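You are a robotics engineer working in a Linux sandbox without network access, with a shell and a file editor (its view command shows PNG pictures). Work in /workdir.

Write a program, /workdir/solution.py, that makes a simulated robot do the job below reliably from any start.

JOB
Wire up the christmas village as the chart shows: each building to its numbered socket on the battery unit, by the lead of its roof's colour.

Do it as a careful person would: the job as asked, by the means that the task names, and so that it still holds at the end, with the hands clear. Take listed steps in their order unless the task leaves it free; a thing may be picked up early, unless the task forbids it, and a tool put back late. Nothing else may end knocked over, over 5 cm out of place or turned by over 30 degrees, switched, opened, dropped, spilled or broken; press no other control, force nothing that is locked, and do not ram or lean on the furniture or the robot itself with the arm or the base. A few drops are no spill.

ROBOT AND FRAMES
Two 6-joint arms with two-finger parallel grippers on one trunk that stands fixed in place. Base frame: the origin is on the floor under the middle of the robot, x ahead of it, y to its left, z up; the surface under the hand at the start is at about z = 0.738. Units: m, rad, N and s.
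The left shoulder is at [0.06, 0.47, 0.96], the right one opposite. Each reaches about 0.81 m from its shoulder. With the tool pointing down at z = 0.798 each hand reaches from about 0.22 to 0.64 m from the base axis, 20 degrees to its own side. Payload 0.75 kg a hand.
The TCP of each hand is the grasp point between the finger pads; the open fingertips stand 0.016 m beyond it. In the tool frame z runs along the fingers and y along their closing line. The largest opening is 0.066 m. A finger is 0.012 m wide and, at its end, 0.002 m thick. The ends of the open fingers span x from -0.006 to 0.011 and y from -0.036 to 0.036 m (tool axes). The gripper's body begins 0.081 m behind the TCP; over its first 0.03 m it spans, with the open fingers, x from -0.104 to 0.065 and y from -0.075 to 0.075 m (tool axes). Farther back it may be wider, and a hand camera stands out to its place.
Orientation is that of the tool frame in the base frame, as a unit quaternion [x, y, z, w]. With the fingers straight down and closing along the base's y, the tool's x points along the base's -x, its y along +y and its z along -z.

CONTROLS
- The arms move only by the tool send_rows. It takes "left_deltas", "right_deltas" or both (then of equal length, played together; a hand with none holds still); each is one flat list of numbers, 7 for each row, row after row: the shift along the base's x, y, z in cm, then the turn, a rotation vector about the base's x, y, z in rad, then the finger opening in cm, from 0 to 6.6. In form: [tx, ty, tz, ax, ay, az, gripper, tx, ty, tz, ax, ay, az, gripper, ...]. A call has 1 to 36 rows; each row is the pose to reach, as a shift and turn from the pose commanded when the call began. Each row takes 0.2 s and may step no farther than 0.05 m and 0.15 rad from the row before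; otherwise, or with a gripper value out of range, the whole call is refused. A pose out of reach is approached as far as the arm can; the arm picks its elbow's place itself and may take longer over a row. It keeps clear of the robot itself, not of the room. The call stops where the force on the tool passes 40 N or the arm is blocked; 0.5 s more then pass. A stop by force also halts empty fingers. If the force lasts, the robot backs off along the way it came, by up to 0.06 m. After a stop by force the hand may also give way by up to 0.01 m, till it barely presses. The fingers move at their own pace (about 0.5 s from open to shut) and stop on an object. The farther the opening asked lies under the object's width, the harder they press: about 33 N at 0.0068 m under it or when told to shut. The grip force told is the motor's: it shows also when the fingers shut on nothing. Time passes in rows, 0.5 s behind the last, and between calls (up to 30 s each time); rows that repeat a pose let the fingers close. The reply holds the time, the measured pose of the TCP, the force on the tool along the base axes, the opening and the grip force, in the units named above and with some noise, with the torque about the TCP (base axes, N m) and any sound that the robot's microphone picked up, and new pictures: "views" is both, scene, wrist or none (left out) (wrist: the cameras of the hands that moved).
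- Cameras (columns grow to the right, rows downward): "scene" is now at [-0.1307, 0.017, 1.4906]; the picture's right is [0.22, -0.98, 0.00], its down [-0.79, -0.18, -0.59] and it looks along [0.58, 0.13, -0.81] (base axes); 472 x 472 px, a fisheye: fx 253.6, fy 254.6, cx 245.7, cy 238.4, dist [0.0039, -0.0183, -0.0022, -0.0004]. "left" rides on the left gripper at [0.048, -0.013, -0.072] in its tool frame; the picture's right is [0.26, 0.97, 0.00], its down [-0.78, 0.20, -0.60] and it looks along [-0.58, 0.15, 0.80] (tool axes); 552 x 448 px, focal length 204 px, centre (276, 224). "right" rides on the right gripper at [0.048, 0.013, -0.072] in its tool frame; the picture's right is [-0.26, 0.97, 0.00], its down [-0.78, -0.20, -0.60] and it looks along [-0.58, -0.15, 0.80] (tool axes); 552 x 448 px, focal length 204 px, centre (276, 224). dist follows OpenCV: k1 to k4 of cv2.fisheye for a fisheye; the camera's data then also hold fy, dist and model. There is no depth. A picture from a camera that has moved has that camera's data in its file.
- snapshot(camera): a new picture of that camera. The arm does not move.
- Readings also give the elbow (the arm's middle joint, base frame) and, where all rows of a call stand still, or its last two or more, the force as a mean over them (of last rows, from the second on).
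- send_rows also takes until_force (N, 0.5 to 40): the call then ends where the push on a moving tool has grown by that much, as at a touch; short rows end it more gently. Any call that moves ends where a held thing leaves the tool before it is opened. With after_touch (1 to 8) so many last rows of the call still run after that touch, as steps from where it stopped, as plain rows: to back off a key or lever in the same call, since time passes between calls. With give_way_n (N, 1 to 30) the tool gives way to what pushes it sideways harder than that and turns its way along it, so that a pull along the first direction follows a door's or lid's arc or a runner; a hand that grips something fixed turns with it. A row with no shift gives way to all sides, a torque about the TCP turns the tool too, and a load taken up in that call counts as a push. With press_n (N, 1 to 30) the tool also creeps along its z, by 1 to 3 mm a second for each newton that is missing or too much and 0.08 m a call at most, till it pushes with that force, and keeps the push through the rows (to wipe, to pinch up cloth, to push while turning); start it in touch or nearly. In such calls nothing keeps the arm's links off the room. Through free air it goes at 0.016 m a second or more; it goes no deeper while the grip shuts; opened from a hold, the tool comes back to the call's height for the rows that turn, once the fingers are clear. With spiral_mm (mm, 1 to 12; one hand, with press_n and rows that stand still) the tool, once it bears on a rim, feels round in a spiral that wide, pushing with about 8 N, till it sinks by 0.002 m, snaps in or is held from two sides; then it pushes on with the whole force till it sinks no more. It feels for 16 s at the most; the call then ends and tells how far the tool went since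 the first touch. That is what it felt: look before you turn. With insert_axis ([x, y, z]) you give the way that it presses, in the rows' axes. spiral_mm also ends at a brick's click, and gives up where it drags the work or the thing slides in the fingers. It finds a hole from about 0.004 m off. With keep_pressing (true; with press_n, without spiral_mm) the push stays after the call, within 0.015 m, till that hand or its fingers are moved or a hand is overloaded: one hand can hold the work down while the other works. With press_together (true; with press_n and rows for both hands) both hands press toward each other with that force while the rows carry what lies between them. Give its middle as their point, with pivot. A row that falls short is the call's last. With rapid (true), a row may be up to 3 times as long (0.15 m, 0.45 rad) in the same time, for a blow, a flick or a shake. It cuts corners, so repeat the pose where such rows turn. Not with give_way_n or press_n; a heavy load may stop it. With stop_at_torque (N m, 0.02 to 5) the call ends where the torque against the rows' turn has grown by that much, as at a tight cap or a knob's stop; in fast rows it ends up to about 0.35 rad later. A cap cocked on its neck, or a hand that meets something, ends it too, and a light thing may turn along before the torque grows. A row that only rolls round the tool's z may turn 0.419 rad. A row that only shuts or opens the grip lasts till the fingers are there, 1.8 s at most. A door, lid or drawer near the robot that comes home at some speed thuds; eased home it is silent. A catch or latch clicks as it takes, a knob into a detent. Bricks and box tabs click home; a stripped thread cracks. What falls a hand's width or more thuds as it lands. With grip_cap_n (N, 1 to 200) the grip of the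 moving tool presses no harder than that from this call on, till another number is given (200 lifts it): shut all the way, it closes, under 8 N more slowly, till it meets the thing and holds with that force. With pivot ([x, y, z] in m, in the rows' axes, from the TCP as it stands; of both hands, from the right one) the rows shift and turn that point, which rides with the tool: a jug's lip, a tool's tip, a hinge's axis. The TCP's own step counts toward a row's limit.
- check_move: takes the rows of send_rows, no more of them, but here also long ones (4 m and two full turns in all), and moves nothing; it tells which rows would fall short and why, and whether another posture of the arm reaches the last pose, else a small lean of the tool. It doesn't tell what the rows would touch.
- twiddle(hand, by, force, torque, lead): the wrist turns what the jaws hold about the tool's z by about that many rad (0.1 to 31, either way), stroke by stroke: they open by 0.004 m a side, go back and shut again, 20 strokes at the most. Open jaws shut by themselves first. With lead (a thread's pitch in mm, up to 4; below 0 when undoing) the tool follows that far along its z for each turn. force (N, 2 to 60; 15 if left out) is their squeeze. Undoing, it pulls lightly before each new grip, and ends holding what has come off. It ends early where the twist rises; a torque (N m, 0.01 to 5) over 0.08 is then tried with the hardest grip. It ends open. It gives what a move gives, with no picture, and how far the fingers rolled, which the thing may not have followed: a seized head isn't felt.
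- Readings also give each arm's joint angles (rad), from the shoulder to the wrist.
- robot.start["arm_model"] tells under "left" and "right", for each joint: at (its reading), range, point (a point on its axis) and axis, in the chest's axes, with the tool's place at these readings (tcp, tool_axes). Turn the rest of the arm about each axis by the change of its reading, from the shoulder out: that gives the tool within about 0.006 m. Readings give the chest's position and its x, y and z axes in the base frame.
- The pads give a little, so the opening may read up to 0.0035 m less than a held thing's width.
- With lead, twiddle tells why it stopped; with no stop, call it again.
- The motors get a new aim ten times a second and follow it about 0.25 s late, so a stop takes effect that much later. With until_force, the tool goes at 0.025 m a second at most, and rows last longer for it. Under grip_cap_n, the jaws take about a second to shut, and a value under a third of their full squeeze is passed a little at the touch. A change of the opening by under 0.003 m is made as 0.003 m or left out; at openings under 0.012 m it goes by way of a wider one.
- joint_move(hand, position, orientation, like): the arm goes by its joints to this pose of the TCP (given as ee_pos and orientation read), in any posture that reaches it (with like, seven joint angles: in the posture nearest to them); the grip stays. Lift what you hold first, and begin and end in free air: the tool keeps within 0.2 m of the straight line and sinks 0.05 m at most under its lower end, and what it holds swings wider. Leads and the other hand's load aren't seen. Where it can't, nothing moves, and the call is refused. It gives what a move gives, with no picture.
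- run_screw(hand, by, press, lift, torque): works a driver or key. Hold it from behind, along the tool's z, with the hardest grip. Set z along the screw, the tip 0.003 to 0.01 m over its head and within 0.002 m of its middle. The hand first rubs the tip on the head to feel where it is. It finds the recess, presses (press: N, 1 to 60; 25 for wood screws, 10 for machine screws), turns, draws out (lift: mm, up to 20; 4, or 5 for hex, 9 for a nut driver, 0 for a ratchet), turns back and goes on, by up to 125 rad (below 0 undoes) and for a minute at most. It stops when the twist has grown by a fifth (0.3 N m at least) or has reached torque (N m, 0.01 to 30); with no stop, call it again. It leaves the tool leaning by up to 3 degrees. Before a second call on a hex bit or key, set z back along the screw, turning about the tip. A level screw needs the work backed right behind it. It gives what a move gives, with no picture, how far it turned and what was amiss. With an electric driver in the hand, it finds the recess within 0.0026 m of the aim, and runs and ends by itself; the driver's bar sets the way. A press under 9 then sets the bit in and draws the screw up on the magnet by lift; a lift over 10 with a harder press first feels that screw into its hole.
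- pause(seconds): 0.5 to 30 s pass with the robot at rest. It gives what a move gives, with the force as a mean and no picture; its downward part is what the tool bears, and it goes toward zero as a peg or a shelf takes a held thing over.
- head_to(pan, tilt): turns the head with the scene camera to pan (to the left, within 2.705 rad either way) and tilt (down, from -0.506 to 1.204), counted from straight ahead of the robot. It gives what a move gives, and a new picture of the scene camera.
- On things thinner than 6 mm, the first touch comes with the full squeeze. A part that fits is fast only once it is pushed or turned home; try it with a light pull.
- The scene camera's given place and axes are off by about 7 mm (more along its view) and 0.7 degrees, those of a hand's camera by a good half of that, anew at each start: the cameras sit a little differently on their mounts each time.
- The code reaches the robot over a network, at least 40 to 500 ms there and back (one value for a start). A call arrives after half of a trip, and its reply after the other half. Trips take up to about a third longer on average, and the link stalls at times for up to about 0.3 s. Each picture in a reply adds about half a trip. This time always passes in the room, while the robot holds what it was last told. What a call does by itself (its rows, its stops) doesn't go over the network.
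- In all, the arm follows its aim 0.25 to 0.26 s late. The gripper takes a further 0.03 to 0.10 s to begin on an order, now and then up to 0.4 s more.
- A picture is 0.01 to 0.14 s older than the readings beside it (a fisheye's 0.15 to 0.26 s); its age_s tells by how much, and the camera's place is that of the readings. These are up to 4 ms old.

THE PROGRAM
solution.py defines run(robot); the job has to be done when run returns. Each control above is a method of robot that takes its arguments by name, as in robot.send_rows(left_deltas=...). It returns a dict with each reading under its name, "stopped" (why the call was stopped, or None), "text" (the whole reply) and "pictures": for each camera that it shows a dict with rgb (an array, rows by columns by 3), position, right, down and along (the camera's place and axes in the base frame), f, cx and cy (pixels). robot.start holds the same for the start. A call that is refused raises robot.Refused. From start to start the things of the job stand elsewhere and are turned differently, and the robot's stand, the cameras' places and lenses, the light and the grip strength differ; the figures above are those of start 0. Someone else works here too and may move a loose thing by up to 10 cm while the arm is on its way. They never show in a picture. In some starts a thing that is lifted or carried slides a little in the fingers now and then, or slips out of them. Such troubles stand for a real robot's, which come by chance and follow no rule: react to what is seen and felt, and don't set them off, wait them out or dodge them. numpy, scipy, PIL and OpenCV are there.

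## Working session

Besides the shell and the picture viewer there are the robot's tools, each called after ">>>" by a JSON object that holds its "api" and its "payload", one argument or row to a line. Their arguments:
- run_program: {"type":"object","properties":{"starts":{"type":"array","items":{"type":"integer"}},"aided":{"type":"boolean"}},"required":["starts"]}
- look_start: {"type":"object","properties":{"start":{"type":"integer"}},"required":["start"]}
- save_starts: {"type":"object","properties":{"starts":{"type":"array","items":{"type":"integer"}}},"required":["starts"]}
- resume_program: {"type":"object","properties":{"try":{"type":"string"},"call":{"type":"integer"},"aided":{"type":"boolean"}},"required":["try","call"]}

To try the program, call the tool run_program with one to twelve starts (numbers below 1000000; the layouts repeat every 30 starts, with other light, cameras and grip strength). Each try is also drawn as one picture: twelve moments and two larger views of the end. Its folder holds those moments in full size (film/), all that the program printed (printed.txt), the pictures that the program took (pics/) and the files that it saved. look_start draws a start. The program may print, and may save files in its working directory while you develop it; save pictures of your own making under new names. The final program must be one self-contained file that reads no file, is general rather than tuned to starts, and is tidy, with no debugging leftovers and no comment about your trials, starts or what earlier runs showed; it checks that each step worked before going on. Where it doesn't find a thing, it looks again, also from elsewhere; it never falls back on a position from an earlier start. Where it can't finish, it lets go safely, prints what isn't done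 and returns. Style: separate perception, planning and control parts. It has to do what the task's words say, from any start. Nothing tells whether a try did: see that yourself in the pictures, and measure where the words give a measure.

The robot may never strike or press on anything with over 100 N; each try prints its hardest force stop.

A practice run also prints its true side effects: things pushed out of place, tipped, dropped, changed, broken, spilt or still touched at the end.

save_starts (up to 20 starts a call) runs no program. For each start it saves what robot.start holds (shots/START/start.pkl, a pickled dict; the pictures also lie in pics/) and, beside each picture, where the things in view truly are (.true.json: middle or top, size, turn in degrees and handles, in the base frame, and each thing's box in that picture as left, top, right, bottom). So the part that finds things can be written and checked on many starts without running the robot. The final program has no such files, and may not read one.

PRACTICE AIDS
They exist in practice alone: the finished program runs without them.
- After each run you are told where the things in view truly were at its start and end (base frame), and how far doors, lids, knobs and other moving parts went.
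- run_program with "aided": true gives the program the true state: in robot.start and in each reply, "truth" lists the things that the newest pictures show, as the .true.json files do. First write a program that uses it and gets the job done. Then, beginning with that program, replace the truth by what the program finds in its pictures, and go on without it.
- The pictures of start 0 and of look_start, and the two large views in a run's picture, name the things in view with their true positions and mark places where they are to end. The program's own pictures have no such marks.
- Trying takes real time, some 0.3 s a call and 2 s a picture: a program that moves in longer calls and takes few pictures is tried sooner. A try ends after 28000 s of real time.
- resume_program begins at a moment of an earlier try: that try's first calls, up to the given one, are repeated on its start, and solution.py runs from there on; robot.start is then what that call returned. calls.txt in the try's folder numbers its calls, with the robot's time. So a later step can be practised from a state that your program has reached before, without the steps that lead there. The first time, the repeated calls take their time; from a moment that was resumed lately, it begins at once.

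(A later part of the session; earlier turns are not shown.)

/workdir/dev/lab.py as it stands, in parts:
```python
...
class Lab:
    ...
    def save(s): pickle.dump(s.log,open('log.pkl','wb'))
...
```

>>> {"api": "run_program", "payload": {
  "starts": [133,135,137,139,141,143,144,146,148,151,154,159]
}}

```text
start 133: the program ran to its end; ended at 1206 s after 738 calls; force stops 0; side effects: none; picture: runs/049_start133/film.png
truly, at the start (base frame, m): red lead middle [0.355, 0.493, 0.751]; red plug middle [0.347, 0.333, 0.754], turned -176.0 degrees; red plug middle [0.385, 0.339, 0.754], turned -174.0 degrees; blue lead middle [0.376, 0.398, 0.75]; blue plug middle [0.373, 0.254, 0.754], turned -174.0 degrees; blue plug middle [0.411, 0.258, 0.754], turned -174.0 degrees; yellow lead middle [0.473, 0.428, 0.75]; yellow plug middle [0.478, 0.284, 0.754], turned -171.0 degrees; yellow plug middle [0.514, 0.289, 0.754], turned -171.0 degrees; green lead middle [0.36, -0.228, 0.75]; green plug middle [0.356, -0.084, 0.754], turned -6.0 degrees; green plug middle [0.393, -0.088, 0.754], turned -6.0 degrees; orange lead middle [0.41, -0.086, 0.75]; orange plug middle [0.335, 0.036, 0.754], turned -9.0 degrees; orange plug middle [0.372, 0.03, 0.754], turned -10.0 degrees; purple lead middle [0.546, -0.25, 0.75]
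truly, at the end (base frame, m): red lead middle [0.547, 0.3, 0.795]; red plug middle [0.486, 0.112, 0.799], turned 111.0 degrees; blue lead middle [0.498, 0.199, 0.826]; blue plug middle [0.465, 0.19, 0.799], turned 94.0 degrees; blue plug middle [0.581, 0.311, 0.78], turned 112.0 degrees; yellow lead middle [0.561, 0.169, 0.801]; yellow plug middle [0.509, 0.036, 0.799], turned 31.0 degrees; yellow plug middle [0.628, 0.196, 0.78], turned 89.0 degrees; green lead middle [0.529, 0.051, 0.817]; green plug middle [0.476, 0.152, 0.798], turned -38.0 degrees; green plug middle [0.611, 0.066, 0.78], turned -18.0 degrees; orange lead middle [0.566, -0.108, 0.791]; orange plug middle [0.52, -0.002, 0.798], turned 101.0 degrees; orange plug middle [0.62, -0.106, 0.78], turned 88.0 degrees; purple lead middle [0.545, -0.129, 0.784]; purple plug middle [0.498, 0.075, 0.799], turned 120.0 degrees
12 of 12 plugs are home in their sockets.

start 135: the program ran to its end; ended at 1348 s after 720 calls; force stops 0; side effects: none; picture: runs/049_start135/film.png
truly, at the start (base frame, m): red lead middle [0.388, 0.23, 0.749]; red plug middle [0.343, 0.077, 0.752], turned 172.0 degrees; red plug middle [0.38, 0.072, 0.752], turned 177.0 degrees; blue lead middle [0.426, 0.218, 0.748]; blue plug middle [0.426, 0.076, 0.752], turned -179.0 degrees; blue plug middle [0.463, 0.079, 0.752], turned -173.0 degrees; yellow lead middle [0.523, 0.262, 0.748]; yellow plug middle [0.499, 0.119, 0.752], turned 178.0 degrees; yellow plug middle [0.536, 0.118, 0.752], turned 178.0 degrees; green lead middle [0.314, -0.431, 0.748]; green plug middle [0.34, -0.289, 0.752], turned -18.0 degrees; green plug middle [0.375, -0.3, 0.752], turned -18.0 degrees; orange lead middle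 [0.403, -0.302, 0.749]; orange plug middle [0.337, -0.178, 0.752], turned 23.0 degrees; orange plug middle [0.372, -0.163, 0.752], turned 23.0 degrees; purple lead middle [0.454, -0.454, 0.748]
truly, at the end (base frame, m): red lead middle [0.523, 0.109, 0.797]; red plug middle [0.473, -0.095, 0.797], turned 69.0 degrees; red plug middle [0.629, 0.248, 0.777], turned 106.0 degrees; blue lead middle [0.54, 0.112, 0.793]; blue plug middle [0.48, -0.016, 0.795], turned 56.0 degrees; blue plug middle [0.623, 0.114, 0.777], turned 89.0 degrees; yellow lead middle [0.503, -0.042, 0.791]; yellow plug middle [0.466, -0.175, 0.795], turned -32.0 degrees; yellow plug middle [0.602, -0.012, 0.777], turned 46.0 degrees; green lead middle [0.495, -0.189, 0.811]; green plug middle [0.476, -0.056, 0.795], turned 117.0 degrees; green plug middle [0.572, -0.175, 0.777], turned 86.0 degrees; orange lead middle [0.559, -0.28, 0.795]; orange plug middle [0.463, -0.215, 0.796], turned -51.0 degrees; purple lead middle [0.498, -0.341, 0.776]; purple plug middle [0.469, -0.135, 0.796], turned 86.0 degrees
12 of 12 plugs are home in their sockets.

start 137: the program ran to its end; ended at 1157 s after 713 calls; force stops 0; side effects: none; picture: runs/049_start137/film.png
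truly, at the start (base frame, m): red lead middle [0.283, 0.269, 0.735]; red plug middle [0.26, 0.112, 0.739], turned 178.0 degrees; red plug middle [0.298, 0.111, 0.739], turned 178.0 degrees; blue lead middle [0.368, 0.165, 0.735]; blue plug middle [0.315, 0.029, 0.739], turned -170.0 degrees; blue plug middle [0.353, 0.035, 0.739], turned -170.0 degrees; yellow lead middle [0.53, 0.251, 0.735]; yellow plug middle [0.485, 0.114, 0.739], turned 169.0 degrees; yellow plug middle [0.521, 0.107, 0.739], turned 169.0 degrees; green lead middle [0.302, -0.266, 0.735]; green plug middle [0.304, -0.121, 0.739], turned -8.0 degrees; green plug middle [0.341, -0.127, 0.739], turned -7.0 degrees; orange lead middle [0.32, -0.433, 0.735]; orange plug middle [0.364, -0.293, 0.739], turned -28.0 degrees; orange plug middle [0.402, -0.316, 0.739], turned -27.0 degrees; purple lead middle [0.304, -0.355, 0.736]
truly, at the end (base frame, m): red lead middle [0.522, 0.16, 0.779]; red plug middle [0.434, -0.036, 0.782], turned 89.0 degrees; red plug middle [0.641, 0.28, 0.764], turned 40.0 degrees; blue lead middle [0.515, 0.156, 0.773]; blue plug middle [0.436, 0.045, 0.784], turned 85.0 degrees; blue plug middle [0.572, 0.118, 0.765], turned 88.0 degrees; yellow lead middle [0.518, -0.013, 0.782]; yellow plug middle [0.433, -0.116, 0.783], turned -3.0 degrees; yellow plug middle [0.543, 0.0, 0.766], turned 20.0 degrees; green lead middle [0.463, -0.134, 0.798]; green plug middle [0.435, 0.004, 0.783], turned 115.0 degrees; green plug middle [0.534, -0.137, 0.764], turned 91.0 degrees; orange lead middle [0.459, -0.291, 0.778]; orange plug middle [0.433, -0.156, 0.782], turned 69.0 degrees; purple lead middle [0.444, -0.289, 0.765]; purple plug middle [0.434, -0.076, 0.783], turned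 91.0 degrees
12 of 12 plugs are home in their sockets.

start 139: the program ran to its end; ended at 1269 s after 684 calls; force stops 0; side effects: none; picture: runs/049_start139/film.png
truly, at the start (base frame, m): red lead middle [0.276, 0.247, 0.747]; red plug middle [0.267, 0.089, 0.751], turned -177.0 degrees; red plug middle [0.305, 0.091, 0.751], turned -176.0 degrees; blue lead middle [0.337, 0.319, 0.747]; blue plug middle [0.34, 0.175, 0.751], turned -171.0 degrees; blue plug middle [0.378, 0.181, 0.751], turned -171.0 degrees; yellow lead middle [0.45, 0.281, 0.747]; yellow plug middle [0.43, 0.138, 0.751], turned 179.0 degrees; yellow plug middle [0.466, 0.138, 0.751], turned 179.0 degrees; green lead middle [0.32, -0.275, 0.748]; green plug middle [0.249, -0.15, 0.751], turned 23.0 degrees; green plug middle [0.284, -0.135, 0.751], turned 23.0 degrees; orange lead middle [0.382, -0.362, 0.749]; orange plug middle [0.314, -0.222, 0.751], turned 22.0 degrees; orange plug middle [0.353, -0.236, 0.751], turned 19.0 degrees; purple lead middle [0.396, -0.399, 0.748]
truly, at the end (base frame, m): red lead middle [0.439, 0.203, 0.793]; blue lead middle [0.454, 0.192, 0.794]; blue plug middle [0.52, 0.18, 0.777], turned 94.0 degrees; yellow lead middle [0.468, 0.028, 0.799]; yellow plug middle [0.38, -0.084, 0.794], turned 37.0 degrees; yellow plug middle [0.531, 0.027, 0.776], turned 79.0 degrees; green lead middle [0.431, -0.089, 0.827]; green plug middle [0.517, -0.118, 0.776], turned 96.0 degrees; orange lead middle [0.418, -0.135, 0.841]; orange plug middle [0.493, -0.243, 0.777], turned 79.0 degrees; orange plug middle [0.377, -0.124, 0.795], turned 113.0 degrees; purple lead middle [0.417, -0.193, 0.83]; purple plug middle [0.493, -0.373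, 0.776], turned 65.0 degrees; model mill middle [0.531, -0.387, 0.809], turned -109.0 degrees; model inn middle [0.534, -0.245, 0.805], turned -92.0 degrees; model bakery middle [0.599, 0.329, 0.8], turned -91.0 degrees
12 of 12 plugs are home in their sockets.

start 141: the program ran to its end; ended at 1170 s after 746 calls; force stops 0; side effects: none; picture: runs/049_start141/film.png
truly, at the start (base frame, m): red lead middle [0.32, 0.358, 0.738]; red plug middle [0.287, 0.202, 0.742], turned 174.0 degrees; red plug middle [0.322, 0.199, 0.742], turned 180.0 degrees; blue lead middle [0.369, 0.24, 0.738]; blue plug middle [0.343, 0.1, 0.742], turned 171.0 degrees; blue plug middle [0.38, 0.096, 0.742], turned -177.0 degrees; yellow lead middle [0.531, 0.368, 0.738]; yellow plug middle [0.481, 0.233, 0.742], turned 167.0 degrees; yellow plug middle [0.517, 0.225, 0.742], turned 167.0 degrees; green lead middle [0.417, -0.261, 0.741]; green plug middle [0.342, -0.143, 0.742], turned 24.0 degrees; green plug middle [0.376, -0.128, 0.742], turned 24.0 degrees; orange lead middle [0.388, -0.334, 0.738]; orange plug middle [0.405, -0.191, 0.742], turned -14.0 degrees; orange plug middle [0.441, -0.2, 0.742], turned -14.0 degrees; purple lead middle [0.501, -0.371, 0.738]
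truly, at the end (base frame, m): red lead middle [0.512, 0.234, 0.788]; red plug middle [0.477, 0.03, 0.785], turned 75.0 degrees; red plug middle [0.613, 0.362, 0.767], turned 98.0 degrees; blue lead middle [0.51, 0.237, 0.779]; blue plug middle [0.491, 0.108, 0.785], turned 80.0 degrees; blue plug middle [0.585, 0.237, 0.767], turned 100.0 degrees; yellow lead middle [0.513, 0.083, 0.804]; yellow plug middle [0.465, -0.05, 0.785], turned 17.0 degrees; yellow plug middle [0.574, 0.097, 0.767], turned 66.0 degrees; green lead middle [0.511, -0.08, 0.789]; green plug middle [0.608, -0.077, 0.767], turned 124.0 degrees; green plug middle [0.484, 0.068, 0.786], turned -22.0 degrees; orange lead middle [0.481, -0.165, 0.783]; orange plug middle [0.59, -0.199, 0.767], turned 74.0 degrees; orange plug middle [0.459, -0.089, 0.785], turned 85.0 degrees; purple lead middle [0.451, -0.156, 0.776]
12 of 12 plugs are home in their sockets.

start 143: the program ran to its end; ended at 1238 s after 653 calls; force stops 0; side effects: none; picture: runs/049_start143/film.png
truly, at the start (base frame, m): red lead middle [0.282, 0.257, 0.735]; red plug middle [0.226, 0.108, 0.739], turned 166.0 degrees; red plug middle [0.262, 0.099, 0.738], turned 166.0 degrees; blue lead middle [0.358, 0.328, 0.735]; blue plug middle [0.34, 0.185, 0.738], turned -180.0 degrees; blue plug middle [0.378, 0.185, 0.738], turned -180.0 degrees; yellow lead middle [0.442, 0.302, 0.735]; yellow plug middle [0.435, 0.162, 0.738], turned 176.0 degrees; yellow plug middle [0.471, 0.159, 0.738], turned 176.0 degrees; green lead middle [0.246, -0.328, 0.735]; green plug middle [0.241, -0.184, 0.738], turned -5.0 degrees; green plug middle [0.278, -0.187, 0.738], turned -5.0 degrees; orange lead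 middle [0.445, -0.404, 0.735]; orange plug middle [0.371, -0.274, 0.738], turned 24.0 degrees; orange plug middle [0.406, -0.272, 0.738], turned 18.0 degrees; purple lead middle [0.479, -0.424, 0.735]
truly, at the end (base frame, m): red lead middle [0.417, 0.2, 0.782]; red plug middle [0.389, -0.004, 0.782], turned 99.0 degrees; red plug middle [0.505, 0.337, 0.764], turned 112.0 degrees; blue lead middle [0.441, 0.207, 0.777]; blue plug middle [0.379, 0.076, 0.782], turned 67.0 degrees; yellow lead middle [0.461, 0.043, 0.781]; yellow plug middle [0.4, -0.083, 0.782], turned 19.0 degrees; yellow plug middle [0.482, 0.063, 0.764], turned 17.0 degrees; green lead middle [0.443, -0.098, 0.809]; green plug middle [0.384, 0.036, 0.782], turned 138.0 degrees; green plug middle [0.524, -0.096, 0.764], turned 150.0 degrees; orange lead middle [0.497, -0.272, 0.796]; orange plug middle [0.405, -0.123, 0.783], turned 115.0 degrees; orange plug middle [0.553, -0.228, 0.765], turned 58.0 degrees; purple lead middle [0.495, -0.216, 0.779]; purple plug middle [0.394, -0.043, 0.782], turned 99.0 degrees
12 of 12 plugs are home in their sockets.

start 144: the program ran to its end; ended at 1639 s after 753 calls; force stops 0; side effects: none; picture: runs/049_start144/film.png
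truly, at the start (base frame, m): red lead middle [0.426, 0.205, 0.738]; red plug middle [0.329, 0.078, 0.741], turned 150.0 degrees; red plug middle [0.362, 0.061, 0.741], turned 147.0 degrees; blue lead middle [0.387, 0.191, 0.737]; blue plug middle [0.404, 0.049, 0.741], turned -165.0 degrees; blue plug middle [0.442, 0.058, 0.741], turned -166.0 degrees; yellow lead middle [0.532, 0.236, 0.737]; yellow plug middle [0.492, 0.097, 0.741], turned 171.0 degrees; yellow plug middle [0.529, 0.092, 0.741], turned 171.0 degrees; green lead middle [0.334, -0.326, 0.737]; green plug middle [0.264, -0.201, 0.741], turned 24.0 degrees; green plug middle [0.298, -0.187, 0.741], turned 24.0 degrees; orange lead middle [0.358, -0.449, 0.738]; orange plug middle [0.362, -0.301, 0.741], turned -9.0 degrees; orange plug middle [0.402, -0.317, 0.741], turned -3.0 degrees; purple lead middle [0.484, -0.473, 0.737]
truly, at the end (base frame, m): red lead middle [0.535, 0.063, 0.79]; red plug middle [0.447, -0.112, 0.785], turned 6.0 degrees; red plug middle [0.613, 0.229, 0.767], turned 103.0 degrees; blue lead middle [0.504, 0.092, 0.779]; blue plug middle [0.437, -0.033, 0.785], turned 71.0 degrees; blue plug middle [0.597, 0.079, 0.767], turned 94.0 degrees; yellow lead middle [0.536, -0.087, 0.785]; yellow plug middle [0.456, -0.192, 0.785], turned -8.0 degrees; yellow plug middle [0.598, -0.082, 0.767], turned 97.0 degrees; green lead middle [0.455, -0.22, 0.782]; green plug middle [0.442, -0.073, 0.784], turned 112.0 degrees; green plug middle [0.572, -0.226, 0.767], turned 48.0 degrees; orange lead middle [0.498, -0.365, 0.778]; orange plug middle [0.461, -0.232, 0.785], turned 95.0 degrees; purple lead middle [0.504, -0.357, 0.764]; purple plug middle [0.452, -0.152, 0.784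], turned 78.0 degrees
12 of 12 plugs are home in their sockets.

start 146: the program ran to its end; ended at 1187 s after 687 calls; force stops 0; side effects: none; picture: runs/049_start146/film.png
truly, at the start (base frame, m): red lead middle [0.274, 0.364, 0.734]; red plug middle [0.29, 0.206, 0.746], turned -166.0 degrees; red plug middle [0.326, 0.216, 0.746], turned -166.0 degrees; blue lead middle [0.464, 0.373, 0.742]; blue plug middle [0.431, 0.232, 0.746], turned 174.0 degrees; blue plug middle [0.47, 0.228, 0.746], turned 174.0 degrees; yellow lead middle [0.523, 0.349, 0.742]; yellow plug middle [0.503, 0.206, 0.746], turned 180.0 degrees; yellow plug middle [0.539, 0.206, 0.746], turned 180.0 degrees; green lead middle [0.377, -0.339, 0.743]; green plug middle [0.301, -0.217, 0.746], turned 24.0 degrees; green plug middle [0.336, -0.202, 0.746], turned 25.0 degrees; orange lead middle [0.236, -0.185, 0.704]; orange plug middle [0.29, -0.064, 0.746], turned -43.0 degrees; orange plug middle [0.32, -0.09, 0.746], turned -40.0 degrees; purple lead middle [0.422, -0.32, 0.743]
truly, at the end (base frame, m): red lead middle [0.516, 0.234, 0.783]; blue lead middle [0.523, 0.229, 0.785]; blue plug middle [0.589, 0.234, 0.771], turned 101.0 degrees; yellow lead middle [0.549, 0.078, 0.791]; yellow plug middle [0.619, 0.086, 0.771], turned 82.0 degrees; green lead middle [0.54, -0.078, 0.801]; green plug middle [0.604, -0.049, 0.772], turned 104.0 degrees; orange lead middle [0.51, -0.213, 0.783]; orange plug middle [0.482, -0.086, 0.789], turned 98.0 degrees; orange plug middle [0.588, -0.223, 0.771], turned 176.0 degrees; purple lead middle [0.549, -0.156, 0.789]; purple plug middle [0.616, -0.347, 0.771], turned 81.0 degrees
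12 of 12 plugs are home in their sockets.

start 148: the program ran to its end; ended at 1106 s after 635 calls; force stops 0; side effects: none; picture: runs/049_start148/film.png
truly, at the start (base frame, m): red lead middle [0.376, 0.36, 0.736]; red plug middle [0.358, 0.202, 0.74], turned -180.0 degrees; red plug middle [0.396, 0.202, 0.74], turned -180.0 degrees; blue lead middle [0.476, 0.314, 0.737]; blue plug middle [0.429, 0.172, 0.74], turned 168.0 degrees; blue plug middle [0.471, 0.177, 0.74], turned 176.0 degrees; yellow lead middle [0.523, 0.291, 0.736]; yellow plug middle [0.516, 0.147, 0.74], turned -176.0 degrees; yellow plug middle [0.553, 0.15, 0.74], turned -176.0 degrees; green lead middle [0.308, -0.357, 0.736]; green plug middle [0.273, -0.217, 0.74], turned 7.0 degrees; green plug middle [0.31, -0.212, 0.74], turned 7.0 degrees; orange lead middle [0.357, -0.25, 0.736]; orange plug middle [0.342, -0.107, 0.74], turned -2.0 degrees; orange plug middle [0.38, -0.108, 0.74], turned -2.0 degrees; purple lead middle [0.506, -0.423, 0.736]
truly, at the end (base frame, m): red lead middle [0.537, 0.181, 0.784]; red plug middle [0.486, -0.016, 0.785], turned 73.0 degrees; red plug middle [0.64, 0.304, 0.766], turned 98.0 degrees; blue lead middle [0.551, 0.185, 0.78]; blue plug middle [0.498, 0.062, 0.785], turned 55.0 degrees; blue plug middle [0.611, 0.178, 0.766], turned 80.0 degrees; yellow lead middle [0.542, 0.031, 0.798]; yellow plug middle [0.475, -0.096, 0.785], turned 8.0 degrees; yellow plug middle [0.605, 0.035, 0.766], turned 66.0 degrees; green lead middle [0.523, -0.116, 0.815]; green plug middle [0.492, 0.023, 0.784], turned 101.0 degrees; green plug middle [0.614, -0.099, 0.766], turned 108.0 degrees; orange lead middle [0.509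, -0.268, 0.78]; orange plug middle [0.469, -0.135, 0.784], turned 83.0 degrees; orange plug middle [0.6, -0.259, 0.766], turned 77.0 degrees; purple lead middle [0.491, -0.264, 0.774]
12 of 12 plugs are home in their sockets.

start 151: the program ran to its end; ended at 1534 s after 732 calls; force stops 0; side effects: none; picture: runs/049_start151/film.png
truly, at the start (base frame, m): red lead middle [0.264, 0.224, 0.735]; red plug middle [0.221, 0.071, 0.739], turned 171.0 degrees; red plug middle [0.258, 0.065, 0.738], turned 171.0 degrees; blue lead middle [0.407, 0.24, 0.735]; blue plug middle [0.353, 0.122, 0.738], turned 138.0 degrees; blue plug middle [0.382, 0.096, 0.738], turned 138.0 degrees; yellow lead middle [0.46, 0.223, 0.735]; yellow plug middle [0.426, 0.083, 0.738], turned 173.0 degrees; yellow plug middle [0.462, 0.079, 0.738], turned 173.0 degrees; green lead middle [0.29, -0.464, 0.735]; green plug middle [0.234, -0.332, 0.738], turned 16.0 degrees; green plug middle [0.27, -0.321, 0.738], turned 16.0 degrees; orange lead middle [0.351, -0.429, 0.735]; orange plug middle [0.322, -0.288, 0.738], turned 4.0 degrees; orange plug middle [0.359, -0.286, 0.738], turned 1.0 degrees; purple lead middle [0.384, -0.487, 0.736]
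truly, at the end (base frame, m): red lead middle [0.42, 0.118, 0.781]; red plug middle [0.383, -0.093, 0.782], turned 92.0 degrees; red plug middle [0.524, 0.256, 0.764], turned 100.0 degrees; blue lead middle [0.434, 0.102, 0.781]; blue plug middle [0.369, -0.014, 0.782], turned 67.0 degrees; blue plug middle [0.526, 0.088, 0.764], turned 101.0 degrees; yellow lead middle [0.427, -0.054, 0.778]; yellow plug middle [0.397, -0.171, 0.782], turned 99.0 degrees; yellow plug middle [0.52, -0.075, 0.764], turned 48.0 degrees; green lead middle [0.413, -0.187, 0.802]; green plug middle [0.376, -0.053, 0.782], turned 140.0 degrees; green plug middle [0.511, -0.205, 0.764], turned 46.0 degrees; orange lead middle [0.437, -0.338, 0.779]; orange plug middle [0.404, -0.21, 0.782], turned 117.0 degrees; orange plug middle [0.497, -0.333, 0.765], turned 75.0 degrees; purple lead middle [0.44, -0.339, 0.762]
12 of 12 plugs are home in their sockets.

start 154: the program ran to its end; ended at 1701 s after 902 calls; force stops 0; side effects: none; picture: runs/049_start154/film.png
truly, at the start (base frame, m): red lead middle [0.335, 0.267, 0.74]; red plug middle [0.283, 0.116, 0.744], turned 168.0 degrees; red plug middle [0.32, 0.11, 0.744], turned 168.0 degrees; blue lead middle [0.402, 0.3, 0.74]; blue plug middle [0.375, 0.164, 0.744], turned 162.0 degrees; blue plug middle [0.412, 0.154, 0.744], turned 179.0 degrees; yellow lead middle [0.497, 0.283, 0.74]; yellow plug middle [0.46, 0.153, 0.744], turned 154.0 degrees; yellow plug middle [0.493, 0.137, 0.744], turned 154.0 degrees; green lead middle [0.268, -0.336, 0.74]; green plug middle [0.256, -0.192, 0.744], turned -3.0 degrees; green plug middle [0.294, -0.194, 0.744], turned -3.0 degrees; orange lead middle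 [0.399, -0.401, 0.74]; orange plug middle [0.351, -0.266, 0.744], turned 10.0 degrees; orange plug middle [0.386, -0.259, 0.744], turned 4.0 degrees; purple lead middle [0.371, -0.418, 0.741]
truly, at the end (base frame, m): red lead middle [0.492, 0.141, 0.783]; red plug middle [0.432, -0.064, 0.787], turned 90.0 degrees; red plug middle [0.58, 0.263, 0.769], turned 126.0 degrees; blue lead middle [0.513, 0.147, 0.789]; blue plug middle [0.421, 0.015, 0.787], turned 69.0 degrees; blue plug middle [0.563, 0.133, 0.769], turned 85.0 degrees; yellow lead middle [0.439, -0.07, 0.799]; yellow plug middle [0.442, -0.143, 0.787], turned 160.0 degrees; yellow plug middle [0.542, -0.022, 0.769], turned 61.0 degrees; green lead middle [0.452, -0.174, 0.791]; green plug middle [0.426, -0.024, 0.787], turned 108.0 degrees; orange lead middle [0.473, -0.32, 0.768]; orange plug middle [0.448, -0.183, 0.787], turned 123.0 degrees; purple lead middle [0.46, -0.306, 0.775]; purple plug middle [0.437, -0.104, 0.788], turned 107.0 degrees; purple plug middle [0.525, -0.453, 0.77], turned 126.0 degrees
12 of 12 plugs are home in their sockets.

start 159: the program ran to its end; ended at 1296 s after 734 calls; force stops 0; side effects: none; picture: runs/049_start159/film.png
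truly, at the start (base frame, m): red lead middle [0.397, 0.199, 0.749]; red plug middle [0.29, 0.081, 0.753], turned 145.0 degrees; red plug middle [0.321, 0.059, 0.753], turned 145.0 degrees; blue lead middle [0.355, 0.314, 0.749]; blue plug middle [0.331, 0.172, 0.753], turned 178.0 degrees; blue plug middle [0.369, 0.17, 0.753], turned 179.0 degrees; yellow lead middle [0.514, 0.325, 0.749]; yellow plug middle [0.479, 0.186, 0.753], turned 173.0 degrees; yellow plug middle [0.516, 0.181, 0.753], turned 173.0 degrees; green lead middle [0.288, -0.341, 0.749]; green plug middle [0.275, -0.198, 0.753], turned -2.0 degrees; green plug middle [0.312, -0.199, 0.753], turned -2.0 degrees; orange lead middle [0.429, -0.348, 0.75]; orange plug middle [0.41, -0.2, 0.753], turned -2.0 degrees; orange plug middle [0.442, -0.212, 0.753], turned -5.0 degrees; purple lead middle [0.425, -0.401, 0.75]
truly, at the end (base frame, m): red lead middle [0.527, 0.166, 0.802]; red plug middle [0.447, 0.002, 0.796], turned -74.0 degrees; red plug middle [0.613, 0.333, 0.779], turned -100.0 degrees; blue lead middle [0.526, 0.209, 0.795]; blue plug middle [0.438, 0.082, 0.796], turned 92.0 degrees; blue plug middle [0.583, 0.172, 0.779], turned 97.0 degrees; yellow lead middle [0.53, 0.03, 0.794]; yellow plug middle [0.457, -0.077, 0.796], turned 15.0 degrees; yellow plug middle [0.551, 0.044, 0.778], turned 22.0 degrees; green lead middle [0.503, -0.1, 0.818]; green plug middle [0.443, 0.042, 0.796], turned 113.0 degrees; orange lead middle [0.528, -0.259, 0.794]; orange plug middle [0.461, -0.117, 0.796], turned 125.0 degrees; purple lead middle [0.517, -0.212, 0.785]; purple plug middle [0.452, -0.037, 0.796], turned 102.0 degrees; purple plug middle [0.579, -0.384, 0.779], turned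 84.0 degrees
12 of 12 plugs are home in their sockets.
```

```bash
cd /workdir; md5sum solution.py; ls runs/049_start133 runs/049_start133/film; ls runs/049_start133/pics | tail -12; python -c "
from PIL import Image; import glob
for f in sorted(glob.glob('runs/049_start133/film/*'))[-4:]+['runs/049_start133/film.png']: print(f, Image.open(f).size)"; tail -5 runs/049_start133/calls.txt | cut -c1-300; for r in runs/049_*; do echo $r $(grep -ci "click\|snap" $r/calls.txt) $(grep -ci "thud" $r/calls.txt); done
```

```text
04b6a977f9d606a219b144bb65d3a40c  solution.py
runs/049_start133:
calls.txt
film
film.png
pics
printed.txt
solution.py

runs/049_start133/film:
00_0s.png
01_37s.png
02_78s.png
03_146s.png
04_217s.png
05_299s.png
06_414s.png
07_570s.png
08_741s.png
09_917s.png
10_1071s.png
11_1206s.png
773_left.json
773_left.png
776_left.json
776_left.png
779_left.json
779_left.png
782_left.json
782_left.png
786_left.json
786_left.png
792_right.json
792_right.png
runs/049_start133/film/08_741s.png (640, 400)
runs/049_start133/film/09_917s.png (640, 400)
runs/049_start133/film/10_1071s.png (640, 400)
runs/049_start133/film/11_1206s.png (640, 400)
runs/049_start133/film.png (1280, 1000)
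734 1199.8 s pause
735 1201.2 s send_rows
736 1201.2 s snapshot
737 1205.1 s send_rows
738 1206.1 s pause
runs/049_start133 150 0
runs/049_start135 145 0
runs/049_start137 139 0
runs/049_start139 141 0
runs/049_start141 155 0
runs/049_start143 134 0
runs/049_start144 146 0
runs/049_start146 144 0
runs/049_start148 134 0
runs/049_start151 145 0
runs/049_start154 169 0
runs/049_start159 146 0
```

View /workdir/runs/049_start154/film.png

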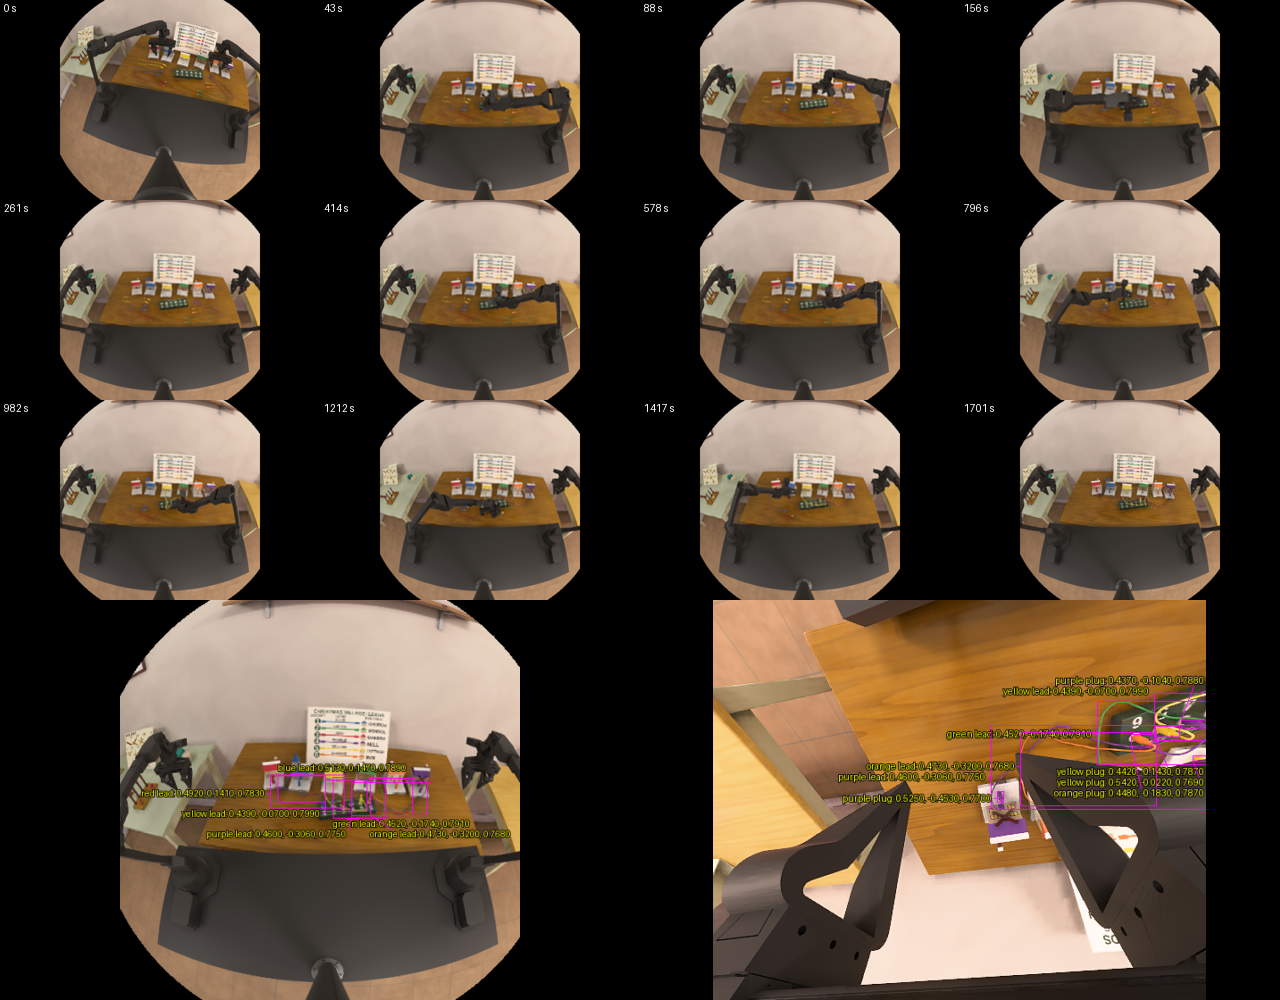

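```bash
cd /workdir; cat > dev/ends.py <<'P'
import glob,sys,json,numpy as np
from PIL import Image,ImageDraw
runs=sorted(glob.glob(f'/workdir/runs/{sys.argv[1]}_*'))
for k in range(0,len(runs),3):
    M=Image.new('RGB',(4*480,3*340))
    for j,r in enumerate(runs[k:k+3]):
        fs=sorted(glob.glob(r+'/pics/*.png'),key=lambda f:int(f.split('/')[-1].split('_')[0]))[-4:]
        for i,f in enumerate(fs):
            im=Image.open(f).convert('RGB').crop((116,40,436,267)).resize((480,340),Image.LANCZOS)
            ImageDraw.Draw(im).text((4,4),r.split('/')[-1]+' '+f.split('/')[-1],fill=(255,255,0))
            M.paste(im,(i*480,j*340))
    M.save(f'/workdir/dev/v/end{k//3}.png')
P
python dev/ends.py 049
```

```text
(no output)
```

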